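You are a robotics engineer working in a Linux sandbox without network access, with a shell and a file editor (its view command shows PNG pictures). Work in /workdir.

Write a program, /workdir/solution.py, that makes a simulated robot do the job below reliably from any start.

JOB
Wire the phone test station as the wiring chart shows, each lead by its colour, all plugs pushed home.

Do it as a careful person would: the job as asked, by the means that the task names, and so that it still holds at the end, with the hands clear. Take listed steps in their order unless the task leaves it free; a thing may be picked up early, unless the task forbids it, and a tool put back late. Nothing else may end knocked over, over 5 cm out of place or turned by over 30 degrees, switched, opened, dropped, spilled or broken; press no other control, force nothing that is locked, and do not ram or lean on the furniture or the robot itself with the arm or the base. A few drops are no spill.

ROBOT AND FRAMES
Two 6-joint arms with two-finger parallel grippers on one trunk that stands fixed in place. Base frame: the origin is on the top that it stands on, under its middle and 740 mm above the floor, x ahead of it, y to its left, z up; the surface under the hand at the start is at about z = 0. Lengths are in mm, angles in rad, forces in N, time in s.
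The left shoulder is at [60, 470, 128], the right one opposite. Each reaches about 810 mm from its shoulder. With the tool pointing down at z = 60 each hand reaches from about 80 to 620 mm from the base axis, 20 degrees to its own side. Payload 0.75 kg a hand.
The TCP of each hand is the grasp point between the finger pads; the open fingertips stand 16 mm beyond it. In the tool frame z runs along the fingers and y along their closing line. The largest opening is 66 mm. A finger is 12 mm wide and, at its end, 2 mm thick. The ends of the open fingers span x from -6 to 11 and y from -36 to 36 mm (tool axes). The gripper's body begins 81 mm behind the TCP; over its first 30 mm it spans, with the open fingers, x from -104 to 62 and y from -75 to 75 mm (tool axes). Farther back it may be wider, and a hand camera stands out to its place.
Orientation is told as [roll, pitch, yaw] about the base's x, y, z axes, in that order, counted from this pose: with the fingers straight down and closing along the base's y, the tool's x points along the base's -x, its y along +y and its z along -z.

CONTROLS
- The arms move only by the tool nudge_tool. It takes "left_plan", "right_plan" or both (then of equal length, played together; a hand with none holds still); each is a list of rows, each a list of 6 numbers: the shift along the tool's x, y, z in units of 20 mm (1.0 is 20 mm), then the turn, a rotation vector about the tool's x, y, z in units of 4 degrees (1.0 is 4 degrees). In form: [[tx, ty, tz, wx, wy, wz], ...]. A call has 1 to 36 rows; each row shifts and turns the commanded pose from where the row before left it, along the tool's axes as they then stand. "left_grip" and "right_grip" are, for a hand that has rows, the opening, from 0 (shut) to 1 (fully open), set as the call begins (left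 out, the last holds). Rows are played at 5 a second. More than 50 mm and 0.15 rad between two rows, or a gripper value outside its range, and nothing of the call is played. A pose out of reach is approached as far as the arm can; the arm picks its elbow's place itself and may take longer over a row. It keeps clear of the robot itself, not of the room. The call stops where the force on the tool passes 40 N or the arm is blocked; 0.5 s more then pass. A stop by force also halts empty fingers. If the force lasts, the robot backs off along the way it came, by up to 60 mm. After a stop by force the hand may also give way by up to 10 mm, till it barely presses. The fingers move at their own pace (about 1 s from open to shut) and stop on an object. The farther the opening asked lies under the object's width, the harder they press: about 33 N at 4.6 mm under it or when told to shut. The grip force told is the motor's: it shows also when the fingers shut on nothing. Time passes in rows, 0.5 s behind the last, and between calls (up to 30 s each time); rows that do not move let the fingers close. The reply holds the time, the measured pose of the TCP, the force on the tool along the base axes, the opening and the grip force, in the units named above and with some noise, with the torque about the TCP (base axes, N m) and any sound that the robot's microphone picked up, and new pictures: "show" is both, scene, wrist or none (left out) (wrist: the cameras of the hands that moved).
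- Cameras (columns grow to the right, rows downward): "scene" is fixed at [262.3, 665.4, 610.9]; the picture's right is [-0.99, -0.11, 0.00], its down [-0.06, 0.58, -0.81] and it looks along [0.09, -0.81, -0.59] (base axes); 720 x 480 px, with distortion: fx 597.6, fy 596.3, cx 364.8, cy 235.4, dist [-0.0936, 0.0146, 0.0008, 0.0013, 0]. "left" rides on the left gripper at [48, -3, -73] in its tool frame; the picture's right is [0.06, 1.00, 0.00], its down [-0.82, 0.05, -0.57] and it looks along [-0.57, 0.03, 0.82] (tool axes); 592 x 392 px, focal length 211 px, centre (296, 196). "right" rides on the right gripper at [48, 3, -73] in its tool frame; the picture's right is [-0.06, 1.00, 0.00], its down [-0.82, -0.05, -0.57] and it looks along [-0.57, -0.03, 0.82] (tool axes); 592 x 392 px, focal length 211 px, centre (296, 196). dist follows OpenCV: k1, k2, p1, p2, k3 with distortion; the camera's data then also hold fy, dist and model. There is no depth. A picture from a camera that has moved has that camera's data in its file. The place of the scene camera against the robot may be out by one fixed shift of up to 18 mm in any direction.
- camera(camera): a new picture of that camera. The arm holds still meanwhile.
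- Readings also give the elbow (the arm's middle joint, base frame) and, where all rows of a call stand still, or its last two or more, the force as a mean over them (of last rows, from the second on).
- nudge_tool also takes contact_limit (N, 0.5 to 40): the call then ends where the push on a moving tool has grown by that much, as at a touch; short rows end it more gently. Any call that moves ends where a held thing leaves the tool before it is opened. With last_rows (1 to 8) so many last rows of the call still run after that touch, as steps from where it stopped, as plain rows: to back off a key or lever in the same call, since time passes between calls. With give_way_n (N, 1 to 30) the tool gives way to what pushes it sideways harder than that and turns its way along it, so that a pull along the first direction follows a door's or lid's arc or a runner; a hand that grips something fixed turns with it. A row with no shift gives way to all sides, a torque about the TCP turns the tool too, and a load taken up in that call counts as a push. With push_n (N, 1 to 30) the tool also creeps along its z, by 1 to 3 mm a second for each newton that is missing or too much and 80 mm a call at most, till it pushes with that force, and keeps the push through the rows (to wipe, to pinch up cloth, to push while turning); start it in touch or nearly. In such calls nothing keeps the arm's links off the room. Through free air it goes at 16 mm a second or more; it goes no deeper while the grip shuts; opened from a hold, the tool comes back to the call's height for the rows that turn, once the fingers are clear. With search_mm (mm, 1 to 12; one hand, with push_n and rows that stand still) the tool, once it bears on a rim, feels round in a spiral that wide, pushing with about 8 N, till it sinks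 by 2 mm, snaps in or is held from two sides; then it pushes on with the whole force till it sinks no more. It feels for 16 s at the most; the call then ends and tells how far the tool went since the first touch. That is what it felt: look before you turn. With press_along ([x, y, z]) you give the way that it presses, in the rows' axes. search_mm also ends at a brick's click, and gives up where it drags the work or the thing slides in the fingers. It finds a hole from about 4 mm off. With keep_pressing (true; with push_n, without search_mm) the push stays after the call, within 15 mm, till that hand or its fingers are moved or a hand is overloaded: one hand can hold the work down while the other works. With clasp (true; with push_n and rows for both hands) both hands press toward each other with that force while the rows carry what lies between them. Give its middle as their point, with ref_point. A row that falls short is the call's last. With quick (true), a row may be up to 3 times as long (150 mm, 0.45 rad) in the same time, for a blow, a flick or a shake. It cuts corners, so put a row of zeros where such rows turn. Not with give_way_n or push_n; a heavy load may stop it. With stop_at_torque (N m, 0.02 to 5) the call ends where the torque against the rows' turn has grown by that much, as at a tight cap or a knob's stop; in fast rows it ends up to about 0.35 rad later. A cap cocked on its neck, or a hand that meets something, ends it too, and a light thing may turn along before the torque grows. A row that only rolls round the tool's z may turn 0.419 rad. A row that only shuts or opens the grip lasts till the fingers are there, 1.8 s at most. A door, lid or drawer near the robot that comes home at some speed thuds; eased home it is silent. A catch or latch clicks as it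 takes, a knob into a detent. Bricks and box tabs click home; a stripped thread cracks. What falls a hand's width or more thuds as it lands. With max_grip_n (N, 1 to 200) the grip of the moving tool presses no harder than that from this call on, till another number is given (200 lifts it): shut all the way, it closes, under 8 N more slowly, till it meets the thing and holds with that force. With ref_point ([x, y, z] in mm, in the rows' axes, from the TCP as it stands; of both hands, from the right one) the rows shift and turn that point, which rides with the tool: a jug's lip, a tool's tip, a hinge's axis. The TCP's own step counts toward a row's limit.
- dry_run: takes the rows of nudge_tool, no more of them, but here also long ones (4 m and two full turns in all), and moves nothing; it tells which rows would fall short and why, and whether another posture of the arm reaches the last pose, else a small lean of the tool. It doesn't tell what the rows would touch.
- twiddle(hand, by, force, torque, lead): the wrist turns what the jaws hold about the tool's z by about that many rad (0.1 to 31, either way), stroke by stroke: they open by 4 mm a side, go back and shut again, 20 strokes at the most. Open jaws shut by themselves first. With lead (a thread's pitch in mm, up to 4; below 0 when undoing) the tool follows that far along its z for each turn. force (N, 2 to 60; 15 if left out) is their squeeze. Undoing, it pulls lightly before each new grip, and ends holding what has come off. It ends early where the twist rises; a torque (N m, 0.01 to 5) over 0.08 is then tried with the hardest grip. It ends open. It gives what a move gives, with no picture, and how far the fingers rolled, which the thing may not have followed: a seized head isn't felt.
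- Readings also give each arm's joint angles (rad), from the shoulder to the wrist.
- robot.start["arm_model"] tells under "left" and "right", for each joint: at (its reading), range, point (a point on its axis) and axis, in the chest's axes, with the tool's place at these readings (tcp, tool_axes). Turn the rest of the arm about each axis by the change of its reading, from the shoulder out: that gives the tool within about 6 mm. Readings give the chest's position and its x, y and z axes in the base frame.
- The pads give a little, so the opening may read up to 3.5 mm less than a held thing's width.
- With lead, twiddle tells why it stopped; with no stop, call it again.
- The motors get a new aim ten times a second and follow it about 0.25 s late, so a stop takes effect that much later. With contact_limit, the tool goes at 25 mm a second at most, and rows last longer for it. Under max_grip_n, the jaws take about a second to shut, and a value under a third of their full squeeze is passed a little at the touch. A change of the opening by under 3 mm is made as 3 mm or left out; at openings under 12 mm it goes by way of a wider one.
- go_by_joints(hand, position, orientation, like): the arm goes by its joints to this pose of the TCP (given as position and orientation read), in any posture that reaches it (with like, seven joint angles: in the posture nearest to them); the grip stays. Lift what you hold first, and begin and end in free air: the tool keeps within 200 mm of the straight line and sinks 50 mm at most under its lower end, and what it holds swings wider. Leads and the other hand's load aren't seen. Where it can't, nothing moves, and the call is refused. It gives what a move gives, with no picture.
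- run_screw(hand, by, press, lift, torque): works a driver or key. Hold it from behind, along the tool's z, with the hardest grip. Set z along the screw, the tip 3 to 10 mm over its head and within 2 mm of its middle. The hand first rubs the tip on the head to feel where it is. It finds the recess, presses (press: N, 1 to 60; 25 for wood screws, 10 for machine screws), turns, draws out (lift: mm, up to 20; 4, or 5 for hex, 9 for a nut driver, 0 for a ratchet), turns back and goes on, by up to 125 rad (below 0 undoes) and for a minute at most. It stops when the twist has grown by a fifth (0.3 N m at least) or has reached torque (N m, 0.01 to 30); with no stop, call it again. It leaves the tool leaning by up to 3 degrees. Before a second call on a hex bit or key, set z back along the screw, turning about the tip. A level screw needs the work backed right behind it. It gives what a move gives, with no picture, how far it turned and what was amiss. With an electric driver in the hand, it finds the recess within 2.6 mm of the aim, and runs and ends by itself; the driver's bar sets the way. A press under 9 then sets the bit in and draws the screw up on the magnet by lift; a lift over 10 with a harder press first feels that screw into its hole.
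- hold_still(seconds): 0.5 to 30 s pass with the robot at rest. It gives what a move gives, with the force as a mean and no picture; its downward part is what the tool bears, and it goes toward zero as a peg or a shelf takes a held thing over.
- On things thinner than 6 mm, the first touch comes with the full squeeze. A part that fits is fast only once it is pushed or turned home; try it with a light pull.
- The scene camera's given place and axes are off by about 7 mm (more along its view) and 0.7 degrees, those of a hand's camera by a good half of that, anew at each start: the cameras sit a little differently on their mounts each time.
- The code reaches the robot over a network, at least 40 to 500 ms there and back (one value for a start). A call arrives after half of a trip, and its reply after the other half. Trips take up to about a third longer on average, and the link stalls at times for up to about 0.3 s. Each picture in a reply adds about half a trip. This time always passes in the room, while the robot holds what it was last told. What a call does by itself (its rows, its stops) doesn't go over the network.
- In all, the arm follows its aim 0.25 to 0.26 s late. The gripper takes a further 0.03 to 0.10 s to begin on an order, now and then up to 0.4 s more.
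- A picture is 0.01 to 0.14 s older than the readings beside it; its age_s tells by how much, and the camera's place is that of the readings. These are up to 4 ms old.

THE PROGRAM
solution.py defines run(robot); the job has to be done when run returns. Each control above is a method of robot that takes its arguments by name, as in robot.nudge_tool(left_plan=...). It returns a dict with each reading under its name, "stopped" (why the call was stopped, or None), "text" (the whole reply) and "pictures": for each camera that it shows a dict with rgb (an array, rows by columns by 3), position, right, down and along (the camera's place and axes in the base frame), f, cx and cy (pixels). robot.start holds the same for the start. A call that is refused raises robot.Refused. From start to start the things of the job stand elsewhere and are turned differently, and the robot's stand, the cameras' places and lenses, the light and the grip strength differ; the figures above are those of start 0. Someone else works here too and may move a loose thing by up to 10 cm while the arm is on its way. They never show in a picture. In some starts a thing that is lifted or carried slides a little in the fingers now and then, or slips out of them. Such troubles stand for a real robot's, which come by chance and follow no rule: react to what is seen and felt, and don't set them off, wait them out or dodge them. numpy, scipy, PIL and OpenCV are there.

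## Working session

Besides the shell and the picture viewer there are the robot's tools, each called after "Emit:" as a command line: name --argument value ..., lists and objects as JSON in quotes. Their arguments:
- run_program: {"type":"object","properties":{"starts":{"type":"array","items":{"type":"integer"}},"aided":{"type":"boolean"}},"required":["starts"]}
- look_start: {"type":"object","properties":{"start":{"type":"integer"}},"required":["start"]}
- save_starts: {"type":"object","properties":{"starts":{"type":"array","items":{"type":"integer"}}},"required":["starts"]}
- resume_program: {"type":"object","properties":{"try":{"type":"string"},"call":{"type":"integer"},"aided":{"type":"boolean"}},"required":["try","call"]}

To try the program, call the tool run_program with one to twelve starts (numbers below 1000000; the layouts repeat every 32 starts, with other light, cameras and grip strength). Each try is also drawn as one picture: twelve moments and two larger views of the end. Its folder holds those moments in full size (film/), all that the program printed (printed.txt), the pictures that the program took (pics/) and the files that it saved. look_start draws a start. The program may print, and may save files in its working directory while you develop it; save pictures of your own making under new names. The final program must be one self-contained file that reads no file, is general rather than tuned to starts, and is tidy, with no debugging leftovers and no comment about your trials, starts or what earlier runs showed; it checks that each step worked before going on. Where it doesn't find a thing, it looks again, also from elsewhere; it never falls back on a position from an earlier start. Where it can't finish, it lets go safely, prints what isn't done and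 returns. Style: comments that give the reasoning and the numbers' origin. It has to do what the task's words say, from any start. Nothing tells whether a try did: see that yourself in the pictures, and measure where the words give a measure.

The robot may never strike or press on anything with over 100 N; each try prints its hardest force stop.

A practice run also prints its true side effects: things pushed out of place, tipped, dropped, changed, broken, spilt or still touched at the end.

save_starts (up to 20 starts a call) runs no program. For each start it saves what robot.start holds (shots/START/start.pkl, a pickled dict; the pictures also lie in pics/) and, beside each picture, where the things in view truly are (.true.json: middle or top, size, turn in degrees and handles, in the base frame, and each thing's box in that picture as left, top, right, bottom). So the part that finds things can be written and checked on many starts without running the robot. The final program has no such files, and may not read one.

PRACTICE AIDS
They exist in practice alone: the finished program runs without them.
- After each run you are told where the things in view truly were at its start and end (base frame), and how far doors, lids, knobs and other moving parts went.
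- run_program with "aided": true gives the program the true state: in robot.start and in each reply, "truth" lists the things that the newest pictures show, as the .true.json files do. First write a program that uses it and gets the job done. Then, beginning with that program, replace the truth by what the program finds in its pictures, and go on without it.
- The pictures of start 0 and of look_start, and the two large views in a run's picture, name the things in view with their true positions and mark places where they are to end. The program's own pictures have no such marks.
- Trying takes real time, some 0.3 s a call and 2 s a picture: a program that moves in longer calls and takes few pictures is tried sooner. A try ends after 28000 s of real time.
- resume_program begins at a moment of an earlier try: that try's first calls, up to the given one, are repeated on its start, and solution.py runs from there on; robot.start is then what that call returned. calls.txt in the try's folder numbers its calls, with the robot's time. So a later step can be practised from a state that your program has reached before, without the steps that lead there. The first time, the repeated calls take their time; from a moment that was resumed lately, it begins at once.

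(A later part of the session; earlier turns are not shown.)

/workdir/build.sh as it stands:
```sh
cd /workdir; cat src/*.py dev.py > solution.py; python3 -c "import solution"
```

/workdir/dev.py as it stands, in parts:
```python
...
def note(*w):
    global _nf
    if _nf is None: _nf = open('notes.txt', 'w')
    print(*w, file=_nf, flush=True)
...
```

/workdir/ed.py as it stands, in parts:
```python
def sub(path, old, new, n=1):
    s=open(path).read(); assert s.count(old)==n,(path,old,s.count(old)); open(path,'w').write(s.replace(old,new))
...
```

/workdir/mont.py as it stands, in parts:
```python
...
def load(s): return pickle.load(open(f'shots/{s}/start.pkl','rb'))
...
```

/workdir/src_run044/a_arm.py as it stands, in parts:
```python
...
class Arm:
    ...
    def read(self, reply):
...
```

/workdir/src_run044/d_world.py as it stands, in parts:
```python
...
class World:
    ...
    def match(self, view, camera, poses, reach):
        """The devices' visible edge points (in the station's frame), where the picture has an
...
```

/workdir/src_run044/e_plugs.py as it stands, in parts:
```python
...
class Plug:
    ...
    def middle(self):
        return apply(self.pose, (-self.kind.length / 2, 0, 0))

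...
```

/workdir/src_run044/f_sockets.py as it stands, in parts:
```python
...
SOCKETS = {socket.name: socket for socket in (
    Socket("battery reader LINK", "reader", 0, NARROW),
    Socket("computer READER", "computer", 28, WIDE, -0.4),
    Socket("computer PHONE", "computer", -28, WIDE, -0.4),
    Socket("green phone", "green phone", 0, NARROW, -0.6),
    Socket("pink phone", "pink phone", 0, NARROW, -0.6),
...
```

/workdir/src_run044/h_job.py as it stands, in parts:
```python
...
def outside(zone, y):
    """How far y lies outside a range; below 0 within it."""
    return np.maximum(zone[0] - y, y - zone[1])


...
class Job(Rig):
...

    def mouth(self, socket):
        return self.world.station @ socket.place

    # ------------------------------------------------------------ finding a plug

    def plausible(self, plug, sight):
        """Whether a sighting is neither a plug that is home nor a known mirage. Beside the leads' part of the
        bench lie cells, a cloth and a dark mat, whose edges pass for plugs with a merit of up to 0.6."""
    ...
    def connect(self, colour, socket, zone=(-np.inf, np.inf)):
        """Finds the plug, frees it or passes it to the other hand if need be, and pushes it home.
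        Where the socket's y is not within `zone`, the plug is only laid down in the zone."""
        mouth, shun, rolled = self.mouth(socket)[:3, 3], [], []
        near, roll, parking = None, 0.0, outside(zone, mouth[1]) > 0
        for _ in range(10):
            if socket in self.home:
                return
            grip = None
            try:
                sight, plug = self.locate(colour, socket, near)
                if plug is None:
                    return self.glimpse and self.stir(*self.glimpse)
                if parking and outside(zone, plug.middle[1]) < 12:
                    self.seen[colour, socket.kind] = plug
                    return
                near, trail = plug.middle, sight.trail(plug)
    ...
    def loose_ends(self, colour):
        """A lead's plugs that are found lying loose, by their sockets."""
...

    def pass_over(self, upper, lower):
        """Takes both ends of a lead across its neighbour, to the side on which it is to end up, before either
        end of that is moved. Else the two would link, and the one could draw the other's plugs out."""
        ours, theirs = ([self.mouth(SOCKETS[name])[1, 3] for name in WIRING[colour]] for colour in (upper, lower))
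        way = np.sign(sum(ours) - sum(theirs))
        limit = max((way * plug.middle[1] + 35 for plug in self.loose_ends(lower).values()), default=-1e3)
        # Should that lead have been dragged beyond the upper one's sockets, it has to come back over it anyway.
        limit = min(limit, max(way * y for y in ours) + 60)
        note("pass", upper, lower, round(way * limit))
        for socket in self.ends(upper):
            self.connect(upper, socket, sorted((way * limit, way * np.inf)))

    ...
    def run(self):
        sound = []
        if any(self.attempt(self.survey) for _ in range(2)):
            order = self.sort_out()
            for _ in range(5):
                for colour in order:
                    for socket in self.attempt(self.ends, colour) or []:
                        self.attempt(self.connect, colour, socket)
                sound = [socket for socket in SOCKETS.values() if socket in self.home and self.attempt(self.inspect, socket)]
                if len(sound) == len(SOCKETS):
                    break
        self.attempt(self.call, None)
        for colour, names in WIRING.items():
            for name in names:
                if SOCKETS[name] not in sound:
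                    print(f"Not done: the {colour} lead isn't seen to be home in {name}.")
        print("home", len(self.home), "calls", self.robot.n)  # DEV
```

```bash
cd /workdir && python3 sm.py 044 248 | fold -w 230 | head -90; cat sm.py | head -40; cat tr.py | head -40
```

```text
== 248 | S yellow/blue blue/yellow| 21 Y>battery c0 UNLINK| S blue/yellow| PASS blue red -238| 51 B>IN c0 P shift| 70 B>POWER c99 !83 the plug doesn't sit well in the| 90 B>POWER c24 +| 116 R>OUT c0 +| PASS black yellow -65| 147 K
>pink c0 P shift| 169 K>PHONE c0 P shift| 200 Y>READER c0 +| 225 Y>battery c0 +| 250 K>pink c0 +| 279 K>PHONE c34 shift !284 the plug isn't where it was| 287 K>PHONE c11 shift !293 the plug isn't where it was| 296 K>PHONE c20 shif
t w17.6| 314 K>PHONE c39 !318 the plug isn't where it was| 321 K>PHONE c53 !325 the plug isn't where it was| 328 K>PHONE c0 shift| 346 K>PHONE c51 w10.1| 361 K>PHONE c29 w8.3| 376 K>PHONE c1 w7.9| 391 K>PHONE c0 shift w7.8| 407 R>
green c110 shift| 424 R>green c0 shift| 440 R>green c0 +| 467 B>IN c0 +| I 496 pink 0.06 6.1 5| I 497 pink 0.06 7.8 10| I 498 pink 0.05 5.4 5| 508 K>PHONE c114 w6.8 !517 the fingers are 6.8 mm apart on| 521 K>PHONE c92 shift w6.9 
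!529 the fingers are 6.9 mm apart on| 535 K>PHONE c61 shift-CABLE w3.2| 546 K>PHONE c269 w7.9 !560 stopped in row 5 (left hand): the| 580 K>PHONE c167 w9.5| 619 K>PHONE c9 w13.3| 632 K>PHONE c5| 651 K>PHONE c12| 668 K>PHONE c47 !6
72 the plug isn't where it was| 675 K>PHONE c21 shift !680 the plug isn't where it was| 683 K>pink c0 shift
import sys,glob,re,collections
# sm.py RUN [starts]: one line per pick, setbacks, odd inspections
run=int(sys.argv[1])
for d in sorted(glob.glob(f'runs/{run:03d}_start*'),key=lambda d:int(d.split('start')[1])):
    s=d.split('start')[1]
    if len(sys.argv)>2 and s not in sys.argv[2:]: continue
    out=[];pecks=0
    for l in open(d+'/notes.txt'):
        w=l.split()
        if re.match(r'\d+ (yellow|black|red|blue)',l):
            m=re.search(r'crossed (\d+)',l)
            out.append(f"\n {w[0]} {'K' if w[1]=='black' else w[1][0].upper()}>{w[3] if w[3] not in('phone','reader') else w[2]} c{m.group(1)}"+(' P' if 'PARK' in l else ' UNLINK' if 'UNLINK' in l else ''))
        elif l.startswith('sweep'): out.append('\n S '+' '.join(x for x in w if '/' in x))
        elif l.startswith('pass'): out.append('\n PASS '+' '.join(w[1:]))
        elif l.startswith('   shift grip'): out.append(' shift' + ('' if '[-10.' in l else '-CABLE'))
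        elif l.startswith('   press'): out.append(' +' if 'snap' in l else ' -')
        elif l.startswith('   shut') and not(abs(float(w[2])-15.85)<.5 or abs(float(w[2])-11.4)<.5): out.append(' w'+w[2])
        elif l.startswith('SETBACK'): out.append(' !'+' '.join(w[1:9]))
        elif l.startswith('inspect'):
            m=re.search(r'(\d\.\d+) (-?\d+\.\d) (-?\d+)',l)
            if float(m.group(1))<.6 or float(m.group(2))>1.4 or abs(int(m.group(3)))>3: out.append('\n I '+' '.join(w[1:2])+' '+(w[3] if w[3] not in('phone','reader') else w[2])+' '+m.group(0))
    t=''.join(out).split('\n')
    print('==',s,'|'.join(t))
import sys,re,glob
from vw import log
import numpy as np
# tr.py RUN START [a b]: true moves of the plugs (over 12 mm), as far as pictures showed them
run,start=int(sys.argv[1]),int(sys.argv[2]); L=log(run,start)
a,b=(int(sys.argv[3]),int(sys.argv[4])) if len(sys.argv)>4 else (0,10**6)
last={}; out={}
for n,(name,k,o) in enumerate(L):
    for t in o.get('truth',[]) or []:
        m=re.match(r'(wide|narrow) (\w+) plug',t['name'])
        if not m: continue
        key=('K' if m.group(2)=='black' else m.group(2)[0].upper())+m.group(1)[0]; c=np.array(t['centre'])
        if key not in last or (np.linalg.norm(c-last[key])>12 and (c[2]<25 or abs(c[2]-40)<1)):
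            last[key]=c
            if a<=n<=b: out.setdefault(key,[]).append(f"{n}:({c[0]:.0f},{c[1]:.0f},{c[2]:.0f};{t.get('turned',t.get('turn',0)):.0f})")
for k in 'Kw Kn Yw Yn Bw Bn Rw Rn'.split(): print(k,*out.get(k,[]))
```

```bash
cd /workdir && ls runs/044_start248 runs/044_start248/film; cat show.py
```

```text
runs/044_start248:
calls.txt
film
film.png
log.pk
notes.txt
pics
printed.txt
solution.py
states.pk

runs/044_start248/film:
00_0s.png
01_47s.png
02_96s.png
03_159s.png
04_250s.png
05_390s.png
06_542s.png
07_706s.png
08_876s.png
09_1082s.png
10_1333s.png
11_1637s.png
import sys
from off import *
def sheet(run,start,idx,box=None,z=1.0,cols=4,path='view/a.png',gamma=0.7):
    L=log(run,start); ims=[]
    for i in idx:
        if i>=len(L) or not L[i][2].get('pictures'): continue
        im=up(pic(L,i)['rgb'])
        if box: im=im[box[1]:box[3],box[0]:box[2]]
        im=np.uint8((im/255.)**gamma*255)
        ims.append(lab(cv2.resize(im,None,fx=z,fy=z,interpolation=cv2.INTER_CUBIC if z>1 else cv2.INTER_AREA),i))
    montage(ims,cols,path)
if __name__=='__main__':
    a=sys.argv; idx=[]
    for w in a[3].split(','):
        idx+=list(range(int(w.split('-')[0]),int(w.split('-')[1])+1)) if '-' in w else [int(w)]
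    if len(a)>4 and a[4]=='c': sheet(int(a[1]),int(a[2]),idx,(216,130,376,290),2.0,4)
    elif len(a)>4 and a[4]=='f': sheet(int(a[1]),int(a[2]),idx,None,1.0,2)
    else: sheet(int(a[1]),int(a[2]),idx,None,0.7,3)
```

```bash
cd /workdir && python3 tr.py 44 248 0 420 | fold -w 230; sed -n '/^279/,/^407/p' runs/044_start248/notes.txt | cut -c1-170 | grep -v "saw\|down" | head -90; python3 show.py 44 248 147,169,199,250,279,287,296,314,328,346,361,376 
```

```text
Kw 0:(360,270,5;0) 159:(349,230,9;0) 160:(328,203,8;0) 180:(212,-89,20;0) 182:(213,-90,7;0) 259:(224,-89,13;0) 260:(271,-59,15;0) 261:(310,-54,11;0) 262:(334,-52,12;0) 263:(350,-51,12;0) 269:(364,-48,12;0) 284:(376,-70,9;0) 309:(3
64,9,21;0) 317:(370,1,11;0) 319:(365,-13,12;0) 326:(364,-28,9;0) 342:(329,101,19;0) 354:(330,110,8;0) 357:(270,67,21;0) 367:(272,60,9;0) 371:(242,-18,23;0) 374:(239,-26,12;0) 387:(358,-37,20;0) 401:(315,-89,24;0) 403:(313,-90,11;0
)
Kn 0:(317,214,4;0) 160:(322,-84,19;0) 162:(322,-84,6;0) 178:(329,-69,6;0) 179:(299,-80,5;0) 264:(419,-50,40;0) 340:(298,142,19;0) 341:(269,151,10;0) 355:(260,147,20;0) 356:(209,107,10;0) 369:(213,69,8;0) 370:(259,141,14;0) 371:(22
6,-100,10;0) 386:(369,-109,10;0) 399:(357,-97,15;0) 400:(323,-142,11;0)
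Yw 0:(330,130,5;0) 213:(418,197,40;0)
Yn 0:(368,71,4;0) 32:(393,-30,16;0) 34:(396,-28,4;0) 209:(393,-16,4;0) 236:(405,284,40;0) 238:(423,285,40;0)
Bw 0:(363,-6,5;0) 62:(355,-40,15;0) 63:(359,-54,10;0) 76:(361,-66,5;0) 86:(326,-170,24;0) 87:(333,-176,5;0) 103:(384,-266,40;0) 104:(404,-265,40;0) 105:(418,-264,40;0)
Bn 0:(397,-67,4;0) 63:(347,-334,21;0) 65:(348,-336,6;0) 97:(345,-324,4;0) 111:(351,-335,4;0)
Rw 0:(286,-143,5;0) 76:(278,-131,5;0) 129:(420,-140,40;0)
Rn 0:(321,-204,4;0) 130:(357,-226,4;0) 418:(361,-51,20;0) 420:(363,-51,5;0)
279 black computer PHONE [370. -49.] 22 merit 0.54 crossed 34 None 
   shift grip right 0.3 [-10.   0.] 8.7 41
   spot [349.  40.] 0
   pull 25
   hover 281 0.66 [-2.9 -0.2  1.7 -4.4 28.8 -4.2] (189, 205)
   hover 284 0.0 [-5.3 -3.  -0.   0.   0.   0. ] (58, 70)
SETBACK 284 the plug isn't where it was
   look 287 right [370. -49.] (168, 176)
287 black computer PHONE [384. -69.] 34 merit 0.6 crossed 11 None 
   shift grip right 0.3 [-10.   0.] 1.4 29
   spot [364.  -5.] 0
   pull 25
   hover 289 0.34 [-1.9  4.1  0.   0.3  0.3 -3.4] (200, 219)
   hover 292 0.27 [-10.7  -3.1   1.1   0.5   1.1  -4.5] (51, 80)
   hover 293 0.19 [ 9.2  2.3  0.5  2.3  1.1 -3.3] (47, 78)
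SETBACK 293 the plug isn't where it was
   look 296 right [384. -69.] (148, 168)
296 black computer PHONE [388. -64.] 29 merit 0.47 crossed 20 None 
   shift grip right 0.3 [-10.   0.] 155.6 27
   spot [364.  10.] 0
   pull 24
   hover 298 0.49 [ -2.5   0.8   4.8   6.8  49.4 -10.6] (190, 205)
   hover 301 0.52 [-1.5 -0.7  0.3 -1.2 -2.3  0.9] (74, 109)
   shut 306 17.6 [-0.4  0.3 -2.1] [-0.6 -0.1  3. ]
   free 307 290 0.0
   look 314 left [364.  10.] (177, 189)
314 black computer PHONE [375.   4.] 2 merit 0.44 crossed 39 ('left', 0.5, 0.0) 
   pull 6
   hover 315 0.73 [-3.8 -0.3  3.  28.9 24.5 -6. ] (159, 191)
   hover 318 0.17 [ 1.2 -8.5  0.1 -0.4  0.2  0.6] (72, 89)
SETBACK 318 the plug isn't where it was
   look 321 left [375.   4.] (178, 187)
321 black computer PHONE [370. -13.] -2 merit 0.55 crossed 53 ('left', 0.5, 0.0) 
   pull 6
   hover 322 0.72 [-3.9  0.2  3.1 33.1 16.6 -8.2] (165, 188)
   hover 325 0.08 [-9.7 -4.6 -0.3  1.2 -0.4  0.7] (85, 94)
SETBACK 325 the plug isn't where it was
   look 328 left [370. -13.] (175, 190)
328 black computer PHONE [370. -26.] 166 merit 0.66 crossed 0 None 
   shift grip left -0.1 [-10.   0.] 151.0 41
   spot [334. 100.] 0
   pull 6
   hover 331 0.6 [-1.3  0.6  0.1 -0.3 -0.5 -1.5] (1, 7)
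   hover 334 0.42 [ 1.   0.4  1.3 -0.  -0.7 -0.9] (0, 0)
   shut 338 15.8 [-1.   0.  -1.1] [-0.8  1.   2.7]
   free 339 268 0.0
   look 346 left [334. 100.] (93, 114)
346 black computer PHONE [350.  99.] -19 merit 0.42 crossed 51 ('left', 0.5, 0.0) 
   pull 24
   hover 347 0.51 [-1.5  1.7  1.3 13.3 22.3  2.4] (158, 196)
   hover 350 0.42 [-0.4  0.3 -0.1  2.4 -0.9 -1.4] (101, 115)
   shut 354 10.1 [-1.   3.7 -3.8] [-0.5  0.9  1. ]
   free 355 156 0.0
   spot [289.  70.] 0
   tip 7 -52
   look 361 left [289.  70.] (83, 89)
361 black computer PHONE [272.  65.] -165 merit 0.55 crossed 29 ('left', 0.5, 0.0) 
   pull 6
   hover 362 0.72 [  5.6   0.7   3.  -36.  -24.1  -4.5] (0, 0)
   hover 365 0.64 [-0.9  0.  -0.7  1.7  1.2  0.4] (0, 0)
   shut 369 8.3 [ 0.1 -0.2  0. ] [-0.2  0.9  5.3]
   free 370 97 0.0
   spot [244. -20.] 0
   tip 3 -52
   look 376 left [244. -20.] (79, 79)
376 black computer PHONE [243. -29.] -8 merit 0.51 crossed 1 ('left', 0.5, 0.0) 
   pull 6
   hover 377 0.9 [-0.4  0.2  3.6 61.1 -1.1 -7.4] (189, 227)
   hover 380 0.71 [ 2.1 -1.5 -0.7 13.2 -3.7 -0.2] (60, 77)
   shut 384 7.9 [-0.  -2.3  0.5] [-0.4 -1.3  3.4]
   free 385 97 0.0
   spot [364. -35.] 0
   tip 1 0
   look 391 left [364. -35.] (188, 200)
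391 black computer PHONE [363. -36.] 2 merit 0.83 crossed 0 ('left', 0.5, 0.0) 
   shift grip left 0.3 [-10.   0.] 151.0 16
   spot [323. -86.] -46
   pull 6
   hover 392 0.84 [-0.6 -0.1 -0.1 -1.8 -0.4 -0.7] (170, 180)
   hover 395 0.73 [ 1.2 -0.5 -1.1  2.8  0.  -0.4] (70, 88)
   shut 398 7.8 [-1.  -1.4  1.3] [-1.   0.6  5.7]
   free 399 100 0.0
   tip 2 -40
   look 406 right [ 323. -206.] (115, 134)
   look 407 right [ 363. -232.] (102, 120)
407 red green phone [ 363. -232.] -4 merit 0.9 crossed 110 None 
```

View /workdir/view/a.png

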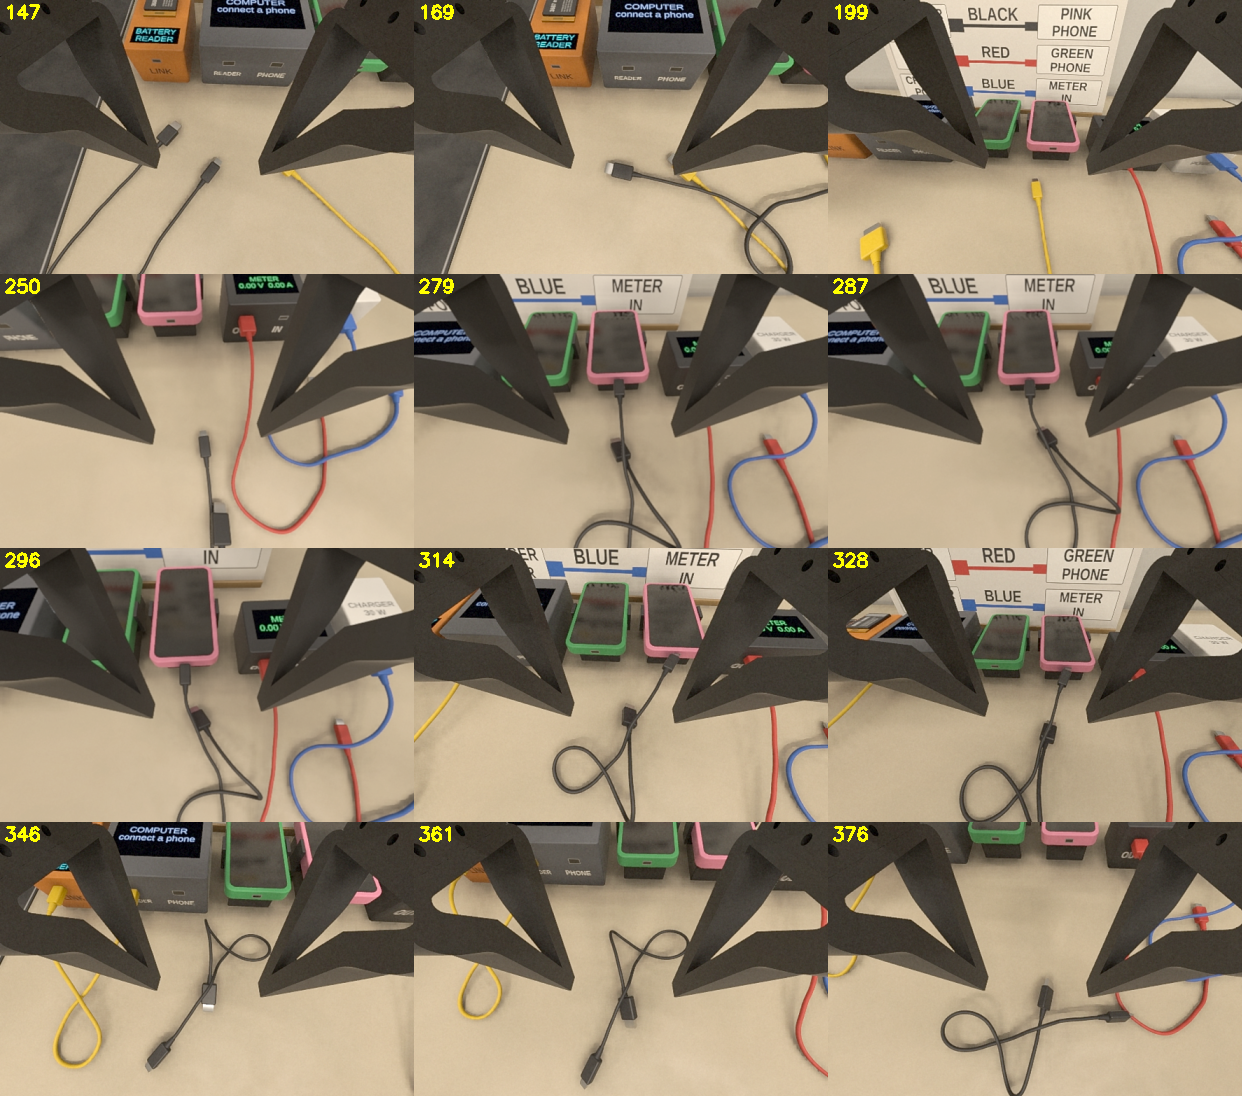

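```bash
cd /workdir && cat > stat.py <<'E'
import sys,glob,re
rows=[]
for run in map(int,sys.argv[1:]):
  for d in glob.glob(f'runs/{run:03d}_start*'):
    s=int(d.split('start')[1])
    try: N=open(d+'/notes.txt').read().split('\n')
    except: continue
    pr=open(d+'/printed.txt').read()
    m=re.search(r'home (\d+) calls (\d+)',pr)
    sw=[' '.join(x[0].upper().replace('B','K' if x.startswith('black') else 'B')+'/'+('K' if x.split('/')[1]=='black' else x.split('/')[1][0].upper()) for x in l.split() if '/' in x) for l in N if l.startswith('sweep')]
    ps=[' '.join(l.split()[1:]) for l in N if l.startswith('pass')]
    parks=''.join(('K' if l.split()[1]=='black' else l.split()[1][0].upper()) for l in N if 'PARK' in l)
    picks=''.join(('K' if l.split()[1]=='black' else l.split()[1][0].upper()) for l in N if re.match(r'\d+ (yellow|black|red|blue)',l))
    rows.append((s%32,run,s,m.group(2) if m else 'cut',sum(l.startswith('SETBACK') for l in N),' > '.join(sw),ps,parks,picks))
for r in sorted(rows): print(*r)
E
python3 stat.py 30 31 37 38 43 44 | cut -c1-200
```

```text
0 43 192 321 0 R/B ['yellow black 240', 'red blue -46'] YYR YYRRBBRRKKKYY
1 43 193 292 0  ['blue red -279', 'black yellow 24'] BBK BBRKKYYKRBB
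2 43 194 299 0  ['blue red -280', 'black yellow 62'] BBK BBRKKYYKRBB
3 43 195 341 1  ['blue red -287', 'black yellow 55'] BBK BBRKKYYYKRBB
4 30 36 306 0 B/Y Y/K ['blue red -275', 'yellow black 346'] BYY BBRYYKKYYRB
4 37 100 316 0 B/Y ['blue red -276', 'black yellow 18'] BBK BBRKKYYKRBB
4 43 196 568 5 B/Y Y/K ['blue red -276', 'yellow black 346'] BBYY BBRYYKKYYYYYYYYYYYYRBBYYYYY
4 44 228 392 0 B/Y ['blue red -276', 'black yellow -37'] BBK BBRRKKYYKRBB
5 37 101 341 0 Y/K ['blue red -225', 'yellow black 324'] BYY BBRYYKKKKYYRB
5 43 197 340 0 Y/K ['blue red -224', 'yellow black 325'] BYY BBRYYKKKKYYRBB
6 37 102 279 0  ['blue red -217', 'black yellow 80'] BK BBRKKYYKRRB
6 44 230 286 0  ['blue red -218', 'black yellow 80'] BK BBRKKYYKRRB
7 37 103 281 0  ['blue red -233', 'black yellow 40'] BK BBRKKYYKRB
7 44 231 274 0  ['blue red -233', 'black yellow 40'] BK BBRKKYYKRB
8 37 104 339 1 R/B ['yellow black 315', 'red blue 40'] YR YYRRBBBRKKY
8 44 232 341 0 R/B ['yellow black 314', 'red blue 40'] YR YYRRBBRRRRRKKY
9 30 41 333 0  ['blue red -178', 'black yellow 80'] BK BBRKKYYKRRB
9 38 137 293 0  ['blue red -178', 'black yellow 80'] BK BBRKKYYKRRB
9 44 233 328 1  ['blue red -178', 'black yellow 79'] BK BBRKKKYYKRRB
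10 30 42 344 0 Y/B ['yellow black 218', 'blue red -285'] YB YYYBBRRBKKKY
10 38 138 325 0 Y/B ['yellow black 217', 'blue red -285'] YB YYBBRRBKKKY
10 44 234 304 0 Y/B ['yellow black 217', 'blue red -284'] YB YYBBRRBKKKY
11 31 43 320 0 B/R R/B > B/R ['blue red -263', 'black yellow 32'] BBK RBBRKKYYKRBB
11 38 139 348 0 B/R R/B > B/R ['blue red -263', 'black yellow 32'] BBK RBBRKKYYKRBB
11 44 235 356 1 B/R R/B > B/R ['blue red -263', 'black yellow 33'] BBBBK RBBBBRKKYYKRBB
12 31 44 442 0 K/Y Y/K > K/Y ['blue red -325', 'black yellow -86'] BKK YBBRKKKKKKKYYKKRB
12 31 76 390 1 K/Y Y/K >  ['blue red -325', 'black yellow -86'] BK YBBRKKKKKYYKRRB
12 37 108 403 1 K/Y Y/K > K/Y ['blue red -324', 'black yellow -86'] BKK YBBRKKKKKKKYYKRB
12 38 140 cut 3 Y/K K/Y > K/Y ['blue red -326', 'black yellow -86'] BKKK YBBBRKKKKKYYKKKKKKKKRBKKKKKKKKKKK
12 43 204 499 0 Y/K K/Y > K/Y ['blue red -325', 'black yellow -86'] BKK YBBRKKKKKKYYKKKKRB
13 30 45 340 0 R/B B/R > R/B ['yellow black 306', 'red blue -30'] YYR BYYRRBBRRKKYY
13 38 141 321 0 R/B B/R > R/B ['yellow black 306', 'red blue -30'] YYR BYYRRBBRKKYY
13 44 237 334 0 R/B B/R > R/B ['yellow black 306', 'red blue -30'] YYR BYYRRBBRKKYY
14 30 46 271 0  ['blue red -229', 'black yellow 48'] BK BBRKKYYKRB
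14 38 142 266 0  ['blue red -229', 'black yellow 48'] BK BBRKKYYKRB
14 44 238 279 0  ['blue red -230', 'black yellow 48'] BK BBRKKYYKRB
15 30 47 cut 1 R/B ['yellow black 344', 'red blue -1'] YYR YYRRBBRKKY
15 31 47 354 0 R/B ['yellow black 344', 'red blue -1'] YYYR YYYRRBBRRKKYYYY
15 44 239 337 0 R/B ['yellow black 344', 'red blue -1'] YYYR YYYRRBBRKKYYY
16 30 48 cut 5  ['blue red -278', 'black yellow 14'] BK BBBRKKYYYKRRRRRRRRBBBBBBBBRRRR
16 31 48 299 0  ['blue red -278', 'black yellow 14'] BBK BBRKKYYKRBB
16 43 208 291 0  ['blue red -279', 'black yellow 13'] BBK BBRKKYYKRBB
17 31 49 316 0 Y/K K/Y B/R > K/Y B/R ['blue red -195', 'black yellow 9'] K YBBRKKKYYKR
17 44 241 304 0 Y/K K/Y B/R > K/Y B/R ['blue red -195', 'black yellow 10'] K YBBRKKKYYKR
18 30 50 324 0 B/Y ['blue red -230', 'black yellow -4'] BK BBRKKYYKRRRRB
18 37 114 281 0 B/Y ['blue red -230', 'black yellow -4'] BK BBRKKYYKRB
19 30 51 330 1  ['blue red -220', 'black yellow 24'] BK BBRKKYYKKBR
20 30 52 310 0 Y/K Y/B ['yellow black 283', 'blue red -212'] YB YYBBRRBBKKKY
20 37 116 356 3 Y/B ['yellow black 283', 'blue red -211'] YB YYBBRRBBKKKKY
20 38 148 305 0 Y/B ['yellow black 283', 'blue red -212'] YB YYBBRRBBKKKY
20 43 212 301 0 Y/B ['yellow black 283', 'blue red -211'] YB YYBBRRBBKKKY
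21 30 53 298 0 Y/B ['yellow black 274', 'blue red -146'] Y YYBBRRRRKKY
21 37 117 291 0 Y/B ['yellow black 274', 'blue red -146'] Y YYBBRRRRKKY
22 30 86 cut 24 Y/B ['yellow black 368', 'blue red -233'] YYYBB YYYBBRRRBBKKYYYYYYYYYYYYYYYYYYYYYYYYY
22 31 86 525 1 Y/B ['yellow black 368', 'blue red -233'] YYBB YYBBRRRBBKKYYYYYYYY
22 37 118 344 0 Y/B ['yellow black 368', 'blue red -233'] YYYBB YYYBBRRRBBKKYY
22 38 150 350 0 Y/B ['yellow black 368', 'blue red -232'] YYYYYBB YYYYYBBRRRBBKKYY
22 38 182 430 3 Y/B ['yellow black 367', 'blue red -233'] YYB YYBBRRRBBKKYYYYYY
22 43 214 375 0 Y/B ['yellow black 368', 'blue red -233'] YYBB YYBBRRRBBKKYYY
23 31 55 398 3 Y/B ['yellow black 240', 'blue red -269'] YYB YYBBRRBBBBBKKKYY
23 37 119 494 4 Y/B ['yellow black 240', 'blue red -269'] YYB YYBBRRBBBBBBBBKKKYYBB
23 38 151 364 0 Y/B ['yellow black 240', 'blue red -268'] YYB YYBBRRBBBKKKKYY
23 38 183 543 1 Y/B ['yellow black 239', 'blue red -270'] YYB YYBBRRBBBBKKKYYBBR
23 43 215 335 1 Y/B ['yellow black 239', 'blue red -269'] YYB YYBBRRBBBBKKKYY
24 31 56 418 1 Y/B B/Y > B/Y ['blue red -238', 'black yellow -63'] BKK YBBRKKYYKKKRRRRRB
24 37 120 579 3 Y/B B/Y > B/Y ['blue red -238', 'black yellow -63'] BKK YBBBRKKKYYRRRBKKKKKK
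24 38 152 cut 5 Y/B B/Y > B/Y ['blue red -239', 'black yellow -66'] BKK YBBRKKYYKKRRRRRRRRBKKRR
24 43 216 764 58 Y/B B/Y > B/Y ['blue red -238', 'black yellow -63'] BKK YBBRKKYYKKRRRRRBBBBBBBBBBBBBBBBBBBBBBBBBBBBBBBBBBBBBBBBBBBBBBBBBB
24 44 248 cut 10 Y/B B/Y > B/Y ['blue red -238', 'black yellow -65'] BKK YBBBRKKYYKKKKKKKKKKKRRRBKKKKKKKKKKK
25 31 57 271 0 B/R ['blue red -203', 'black yellow -10'] K BBRKKKYYKRR
27 31 59 334 3  ['blue red -292', 'black yellow -4'] BBK BBRKKYYYKRBBBB
29 31 61 292 0 B/R ['blue red -162', 'black yellow 8'] KK BBRKKKYYKRRR
```

```bash
cd /workdir && for a in "43 204" "37 108" "31 44" "31 56" "37 120"; do python3 sm.py $a | fold -w 230; python3 tr.py $a 0 330 | head -4 | fold -w 230; done; ls shots | head -40; ls shots/12 shots/12/pics 2>/dev/null
```

```text
== 204 | S yellow/black black/yellow| 21 Y>READER c0 UNLINK| S black/yellow| PASS blue red -325| 50 B>IN c0 P shift| 68 B>POWER c0 +| 95 R>OUT c0 +| PASS black yellow -86| 126 K>pink c0 shift| 145 K>pink c0 w13.2| 161 K>pink c0 w6
.8| 177 K>pink c0 +| 202 K>PHONE c0 P shift| 220 K>PHONE c66 P shift| 245 Y>READER c0 +| 268 Y>battery c0 +| 293 K>PHONE c148 w9.2| 312 K>PHONE c12 w8.0| 329 K>PHONE c0 w8.0| 343 K>PHONE c37 -| I 371 PHONE 0.47 4.0 0| I 372 PHONE 
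0.43 3.7 1| I 373 PHONE 0.3 4.2 0| 390 R>green c0 +| 419 B>IN c0 +| I 448 PHONE 0.51 2.2 1| I 449 PHONE 0.52 2.2 1| I 450 PHONE 0.27 2.9 1| I 469 OUT 0.96 1.9 -5| I 490 PHONE 0.44 1.7 0| I 491 PHONE 0.44 1.6 -1| I 492 PHONE 0.23 2
.2 0
Kw 0:(368,205,5;0) 139:(344,196,6;0) 156:(349,174,9;0) 172:(321,135,8;0) 173:(302,82,5;0) 174:(298,67,6;0) 216:(304,-87,15;0) 218:(316,-86,5;0) 219:(329,-73,5;0) 232:(273,-168,24;0) 234:(273,-169,8;0) 235:(307,-157,19;0) 237:(305,
-134,10;0) 308:(303,-1,24;0) 310:(301,-10,9;0) 325:(360,36,22;0) 327:(364,25,9;0)
Kn 0:(398,142,4;0) 139:(305,-97,24;0) 141:(305,-98,6;0) 143:(321,-90,8;0) 157:(332,-128,16;0) 173:(261,-196,20;0) 175:(263,-194,7;0) 191:(422,-151,40;0)
Yw 0:(385,5,5;0) 32:(386,177,14;0) 172:(381,158,5;0) 257:(379,96,40;0) 260:(423,98,40;0)
Yn 0:(342,-50,4;0) 280:(406,185,40;0) 281:(421,186,40;0)
== 108 | S black/yellow yellow/black| 22 Y>READER c0 UNLINK| S black/yellow| PASS blue red -324| 52 B>IN c0 P shift| 71 B>POWER c0 +| 96 R>OUT c0 +| PASS black yellow -86| 125 K>pink c0 shift| 143 K>pink c0 w12.9| 159 K>pink c0 w6
.7| 175 K>pink c0 w6.7| 191 K>pink c0 +| 219 K>PHONE c70 P shift w17.0 !231 the arm can't get there| 240 K>PHONE c56 P shift| 262 Y>READER c0 +| 284 Y>battery c0 +| 307 K>PHONE c0 +| 330 R>green c67 - +| 366 B>IN c0 +| I 394 PHONE
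 0.4 -0.0 0| I 395 PHONE 0.37 0.1 0| I 396 PHONE 0.22 -0.3 1
Kw 0:(368,205,5;0) 136:(357,196,9;0) 137:(342,192,5;0) 153:(348,172,9;0) 200:(340,161,10;0) 235:(290,0,8;0) 253:(334,-122,19;0) 255:(332,-121,7;0) 257:(355,-97,5;0) 322:(424,42,40;0)
Kn 0:(398,142,4;0) 137:(305,-97,24;0) 139:(304,-96,6;0) 141:(316,-87,6;0) 155:(347,-140,23;0) 157:(349,-142,6;0) 171:(304,-116,18;0) 187:(352,-140,22;0) 189:(359,-137,7;0) 203:(418,-149,40;0)
Yw 0:(385,5,5;0) 34:(387,177,14;0) 273:(382,97,40;0) 277:(425,98,40;0)
Yn 0:(342,-50,4;0) 295:(404,185,40;0) 296:(419,184,40;0)
== 44 | S black/yellow yellow/black| 26 Y>READER c0 UNLINK| S black/yellow| PASS blue red -325| 55 B>IN c0 P shift| 74 B>POWER c0 - +| 112 R>OUT c0 +| PASS black yellow -86| 139 K>pink c0 shift| 157 K>pink c0 w12.4| 175 K>pink c0 
w6.8| 190 K>pink c0 w6.8| 204 K>pink c0 +| 230 K>PHONE c69 P shift| 249 K>PHONE c0 P shift| 269 Y>READER c0 +| 295 Y>battery c0 +| 323 K>PHONE c0 w16.9| 339 K>PHONE c0 +| 368 R>green c63 - +| 403 B>IN c0 +| I 433 PHONE 0.4 0.0 0| 
I 434 PHONE 0.35 0.2 0| I 435 PHONE 0.23 -0.5 0
Kw 0:(368,205,5;0) 150:(356,196,9;0) 151:(341,192,5;0) 169:(349,170,9;0) 215:(340,161,9;0) 242:(259,-102,23;0) 244:(259,-104,9;0) 246:(299,-68,5;0) 260:(351,-119,23;0) 262:(349,-120,9;0)
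Kn 0:(398,142,4;0) 151:(292,-96,23;0) 153:(291,-97,8;0) 155:(307,-85,6;0) 169:(330,-137,24;0) 173:(333,-143,6;0) 186:(364,-111,17;0) 200:(344,-149,16;0) 203:(343,-157,6;0) 219:(424,-149,40;0)
Yw 0:(385,6,5;0) 36:(387,179,24;0) 38:(385,178,8;0) 280:(382,97,40;0) 283:(418,97,40;0) 312:(430,98,40;0)
Yn 0:(342,-50,4;0) 308:(382,186,40;0) 312:(423,185,40;0)
== 56 | S yellow/blue blue/yellow| 21 Y>battery c0 UNLINK| S blue/yellow| PASS blue red -238| 51 B>IN c0 P shift| 71 B>POWER c37 +| 95 R>OUT c0 +| PASS black yellow -63| 126 K>pink c0 P shift| 147 K>PHONE c0 P shift| 166 Y>READER 
c0 +| 190 Y>battery c0 +| 215 K>PHONE c0 shift| 234 K>PHONE c0 +| 262 K>pink c0 +| 286 R>green c115 shift| 304 R>green c0 shift| 323 R>green c0 shift| 340 R>green c0 !350 the plug doesn't sit well in the| 356 R>green c0 +| 381 B>I
N c0 +| I 413 pink 0.51 1.0 -1
Kw 0:(360,270,5;0) 137:(351,232,9;0) 138:(324,193,6;0) 158:(212,-92,21;0) 160:(214,-91,8;0) 162:(234,-76,10;0) 229:(286,56,22;0) 231:(289,57,9;0)
Kn 0:(317,214,4;0) 138:(321,-84,22;0) 140:(321,-84,6;0) 157:(293,-87,5;0) 161:(289,-104,4;0) 229:(272,-86,4;0) 244:(267,-72,4;0) 247:(272,-55,4;0) 272:(382,-48,40;0) 280:(429,-50,40;0)
Yw 0:(330,130,5;0) 177:(403,197,40;0) 178:(418,197,40;0) 185:(430,198,40;0)
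Yn 0:(368,71,4;0) 32:(394,-29,17;0) 34:(395,-28,4;0) 175:(393,-16,4;0) 201:(404,283,40;0) 202:(418,285,40;0)
== 120 | S yellow/blue blue/yellow| 21 Y>battery c0 UNLINK| S blue/yellow| PASS blue red -238| 52 B>IN c0 P shift| 70 B>POWER c80 - !96 the plug sits too askew in the| 102 B>POWER c0 +| 128 R>OUT c0 +| PASS black yellow -63| 159 K
>pink c0 P shift| 180 K>PHONE c0 P shift shift| 227 K>it c0| 231 Y>READER c0 +| 256 Y>battery c0 + !313 right hand out of reach, approached as| 315 R>green c113 shift| 334 R>green c0 shift| 352 R>green c0 +| 377 B>IN c0 +| 454 K>p
ink c288 !458 the plug isn't where it was| 462 K>pink c44 +| 493 K>PHONE c0 shift| 511 K>PHONE c0 shift| 529 K>PHONE c15 shift| 545 K>PHONE c3 +
Kw 0:(360,270,5;0) 170:(351,231,9;0) 171:(329,199,8;0) 194:(214,-88,22;0) 196:(214,-91,6;0) 198:(209,-107,10;0)
Kn 0:(317,214,4;0) 171:(322,-83,20;0) 173:(322,-85,8;0) 175:(330,-75,5;0) 193:(315,-52,7;0) 194:(325,-45,7;0) 240:(318,-32,4;0)
Yw 0:(330,130,5;0) 242:(404,196,40;0) 243:(418,196,40;0) 251:(430,198,40;0)
Yn 0:(368,71,4;0) 32:(390,-29,23;0) 34:(392,-28,10;0) 270:(419,285,40;0)
0
1
10
11
12
13
14
15
16
17
18
19
2
20
21
22
23
24
25
26
27
28
29
3
30
31
32
33
34
35
4
5
6
64
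65
66
67
7
8
9
shots/12:
pics
start.pkl

shots/12/pics:
000_left.json
000_left.png
000_left.true.json
000_right.json
000_right.png
000_right.true.json
000_scene.json
000_scene.png
000_scene.true.json
```

```bash
cd /workdir && for a in "44 235" "44 237" "44 241" "44 228"; do echo == $a; python3 tr.py $a 0 60 | cut -c1-90 | tr '\n' ' '; echo; grep "^pass" runs/0${a% *}_start${a#* }/notes.txt; done; cat ed.py; cat xc.py | head -30; cat devx.py | head -60
```

```text
== 44 235
Kw 0:(254,295,5;0) Kn 0:(247,225,4;0) Yw 0:(297,125,5;0) Yn 0:(258,67,4;0) Bw 0:(224,-19,5;0) Bn 0:(248,-84,4;0) Rw 0:(236,-167,5;0) 30:(221,-57,24;0) 32:(221,-58,6;0) Rn 0:(229,-229,4;0) 
pass blue red -263
pass black yellow 33
== 44 237
Kw 0:(245,271,5;0) Kn 0:(263,203,4;0) Yw 0:(236,86,5;0) Yn 0:(266,23,4;0) 60:(258,54,8;0) Bw 0:(308,-65,5;0) Bn 0:(293,-128,4;0) 29:(267,-204,23;0) 31:(267,-206,7;0) Rw 0:(301,-187,5;0) Rn 0:(256,-238,4;0) 
pass yellow black 306
pass red blue -30
== 44 241
Kw 0:(368,218,5;0) Kn 0:(351,159,4;0) Yw 0:(336,96,5;0) 33:(358,190,22;0) 35:(357,191,6;0) Yn 0:(329,44,4;0) Bw 0:(324,-43,5;0) Bn 0:(358,-105,4;0) Rw 0:(292,-93,5;0) Rn 0:(279,-161,4;0) 
pass blue red -195
pass black yellow 10
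== 44 228
Kw 0:(287,316,5;0) Kn 0:(290,246,4;0) Yw 0:(266,124,5;0) Yn 0:(258,55,4;0) 33:(251,33,4;0) 34:(245,3,4;0) Bw 0:(199,82,5;0) 33:(209,42,10;0) 34:(212,22,7;0) 60:(260,-292,14;0) Bn 0:(177,14,4;0) 34:(232,-333,14;0) 58:(221,-309,6;0) 59:(238,-310,4;0) Rw 0:(285,-171,5;0) Rn 0:(282,-241,4;0) 
pass blue red -276
pass black yellow -37
def sub(path, old, new, n=1):
    s=open(path).read(); assert s.count(old)==n,(path,old,s.count(old)); open(path,'w').write(s.replace(old,new))
def cut(path,a,b,new):
    s=open(path).read(); assert s.count(a)==1,(a,s.count(a)); i=s.index(a); j=s.index(b,i) if b else len(s); open(path,'w').write(s[:i]+new+s[j:])
a,b,c,d,e,f,g,h=['src/'+x+'.py' for x in 'a_arm b_shapes c_hand d_world e_plugs f_sockets g_rig h_job'.split()]
def bed(robot):
    for run, n, colour, name in [("038_start140", 321, "black", "computer PHONE"), ("038_start140", 272, "black", "computer PHONE"),
                                 ("038_start152", 402, "red", "green phone"), ("031_start86", 302, "yellow", "battery reader LINK"),
                                 ("030_start48", 430, "blue", "meter IN"), ("029_start36", 285, "black", "computer PHONE"),
                                 ("037_start108", 143, "black", "pink phone"), ("038_start152", 308, "red", "green phone")]:
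        t = [float(l.split()[1]) for l in open(f'/workdir/runs/{run}/calls.txt') if l.split()[0] == str(n)][0]
        if abs(t - robot.start['t']) < 0.6:
            self = resume(robot, run, n); self.held = None
            print("bed", run, n)
            return self, colour, SOCKETS[name]
    raise RuntimeError(robot.start['t'])

def run(robot):
    self, colour, socket = bed(robot)
    self.connect(colour, socket)
    print('HOME', socket in self.home)
    print(''.join(l for l in open('notes.txt') if not any(w in l for w in ('saw', 'look', 'down [', 'nose', 'wiggle', 'push', 'socket', 'pull', 'free', 'peck', 'load'))))


# ---- experiment helpers
def deg(g): return np.r_[g[:3], np.degrees(g[3:])]
def resume(robot, run, n):
    with open(f'/workdir/runs/{run}/states.pk', 'rb') as f:
        while True:
            k, s = _pk.load(f)
            if k == n: break
    robot = _Rec(robot); job = _restore(robot, s, robot.start); robot.__dict__['job'] = job
    return job
_resume = resume
def resume(robot, run, n):
    job = _resume(robot, run, n)
    for H in job.hands:
        if not hasattr(H, 'sag'): H.sag = H.lag.mean(0); H.adrift = False
    return job
```

```bash
cd /workdir && python3 - <<'E'
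from ed import *
sub(h,'''    def pass_over(self, upper, lower):
''','''    def gather(self, upper, lower, way):
        """Parting two loops leaves a lead's plugs far apart. The outlying one is brought back, as the
        lead that is to pass it would else be stretched so far that it curls."""
        plugs = self.loose_ends(lower)
        if len(plugs) == 2:
            socket = max(plugs, key=lambda socket: way * plugs[socket].middle[1])
            edge = max(way * plug.middle[1] for plug in self.seen.values() if plug.colour in (upper, lower) and plug is not plugs[socket])
            zone = sorted(way * (edge + np.array([40, 85])))
            if outside(zone, plugs[socket].middle[1]) > 55 and outside(zone, self.mouth(socket)[1, 3]) > 0:
                note("gather", lower, np.round(zone))
                self.connect(lower, socket, zone)
                plugs = self.loose_ends(lower)
        return plugs

    def pass_over(self, upper, lower):
''')
sub(h,'''for plug in self.loose_ends(lower).values()), default=-1e3)''','''for plug in self.gather(upper, lower, way).values()), default=-1e3)''')
sub(h,'''        for _ in range(10):
            if socket in self.home:
                return
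''','''        for _ in range(10):
            if socket in self.home or self.overdue():
                return
''')
sub(h,'''    def mouth(self, socket):
        return self.world.station @ socket.place
''','''    def mouth(self, socket):
        return self.world.station @ socket.place

    def overdue(self):
        """The job takes about a quarter of an hour. After a whole one, more tries are unlikely to help."""
        return max(hand.reply["t"] for hand in self.hands) > 3600
''')
sub(h,'''                if len(sound) == len(SOCKETS):
''','''                if len(sound) == len(SOCKETS) or self.overdue():
''')
E
sed -i "s/elif l.startswith('pass'): out.append('\\\\n PASS '+' '.join(w\[1:\]))/elif l.startswith(('pass','gather')): out.append('\\\\n '+w[0].upper()+' '+' '.join(w[1:]))/" sm.py; grep -n gather sm.py; sh build.sh; tail -2 runs/044_start231/calls.txt; python3 - <<'E'
import pickle
d=pickle.load(open('/workdir/shots/12/start.pkl','rb')); print(d.keys())
E
```

```text
14:        elif l.startswith(('pass','gather')): out.append('\n '+w[0].upper()+' '+' '.join(w[1:]))
273 593.7 s nudge_tool
274 596.2 s nudge_tool
dict_keys(['stopped', 'text', 't', 'left_position', 'left_orientation', 'left_contact_force', 'left_moment', 'left_gripper_width', 'left_grip_force', 'left_joint angles', 'left_elbow', 'right_position', 'right_orientation', 'right_contact_force', 'right_moment', 'right_gripper_width', 'right_grip_force', 'right_joint angles', 'right_elbow', 'chest position', 'chest axes', 'pictures', 'arm_model'])
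```

```bash
cd /workdir && python3 - <<'E'
from ed import *
sub(h,'''            edge = max(way * plug.middle[1] for plug in self.seen.values() if plug.colour in (upper, lower) and plug is not plugs[socket])
''','''            edge = max(way * plug.middle[1] for plug in self.seen.values()
                       if plug.colour == upper or plug.colour == lower and plug.kind is not socket.kind)
''')
sub(h,'takes about a quarter of an hour. After a whole one,','takes some ten minutes. After an hour,')
E
sh build.sh; for s in 280 312 268 267 282 284 286 287 275 281 283 285; do echo -n "$s:$((s%32)) "; done
```

```text
280:24 312:24 268:12 267:11 282:26 284:28 286:30 287:31 275:19 281:25 283:27 285:29 
```

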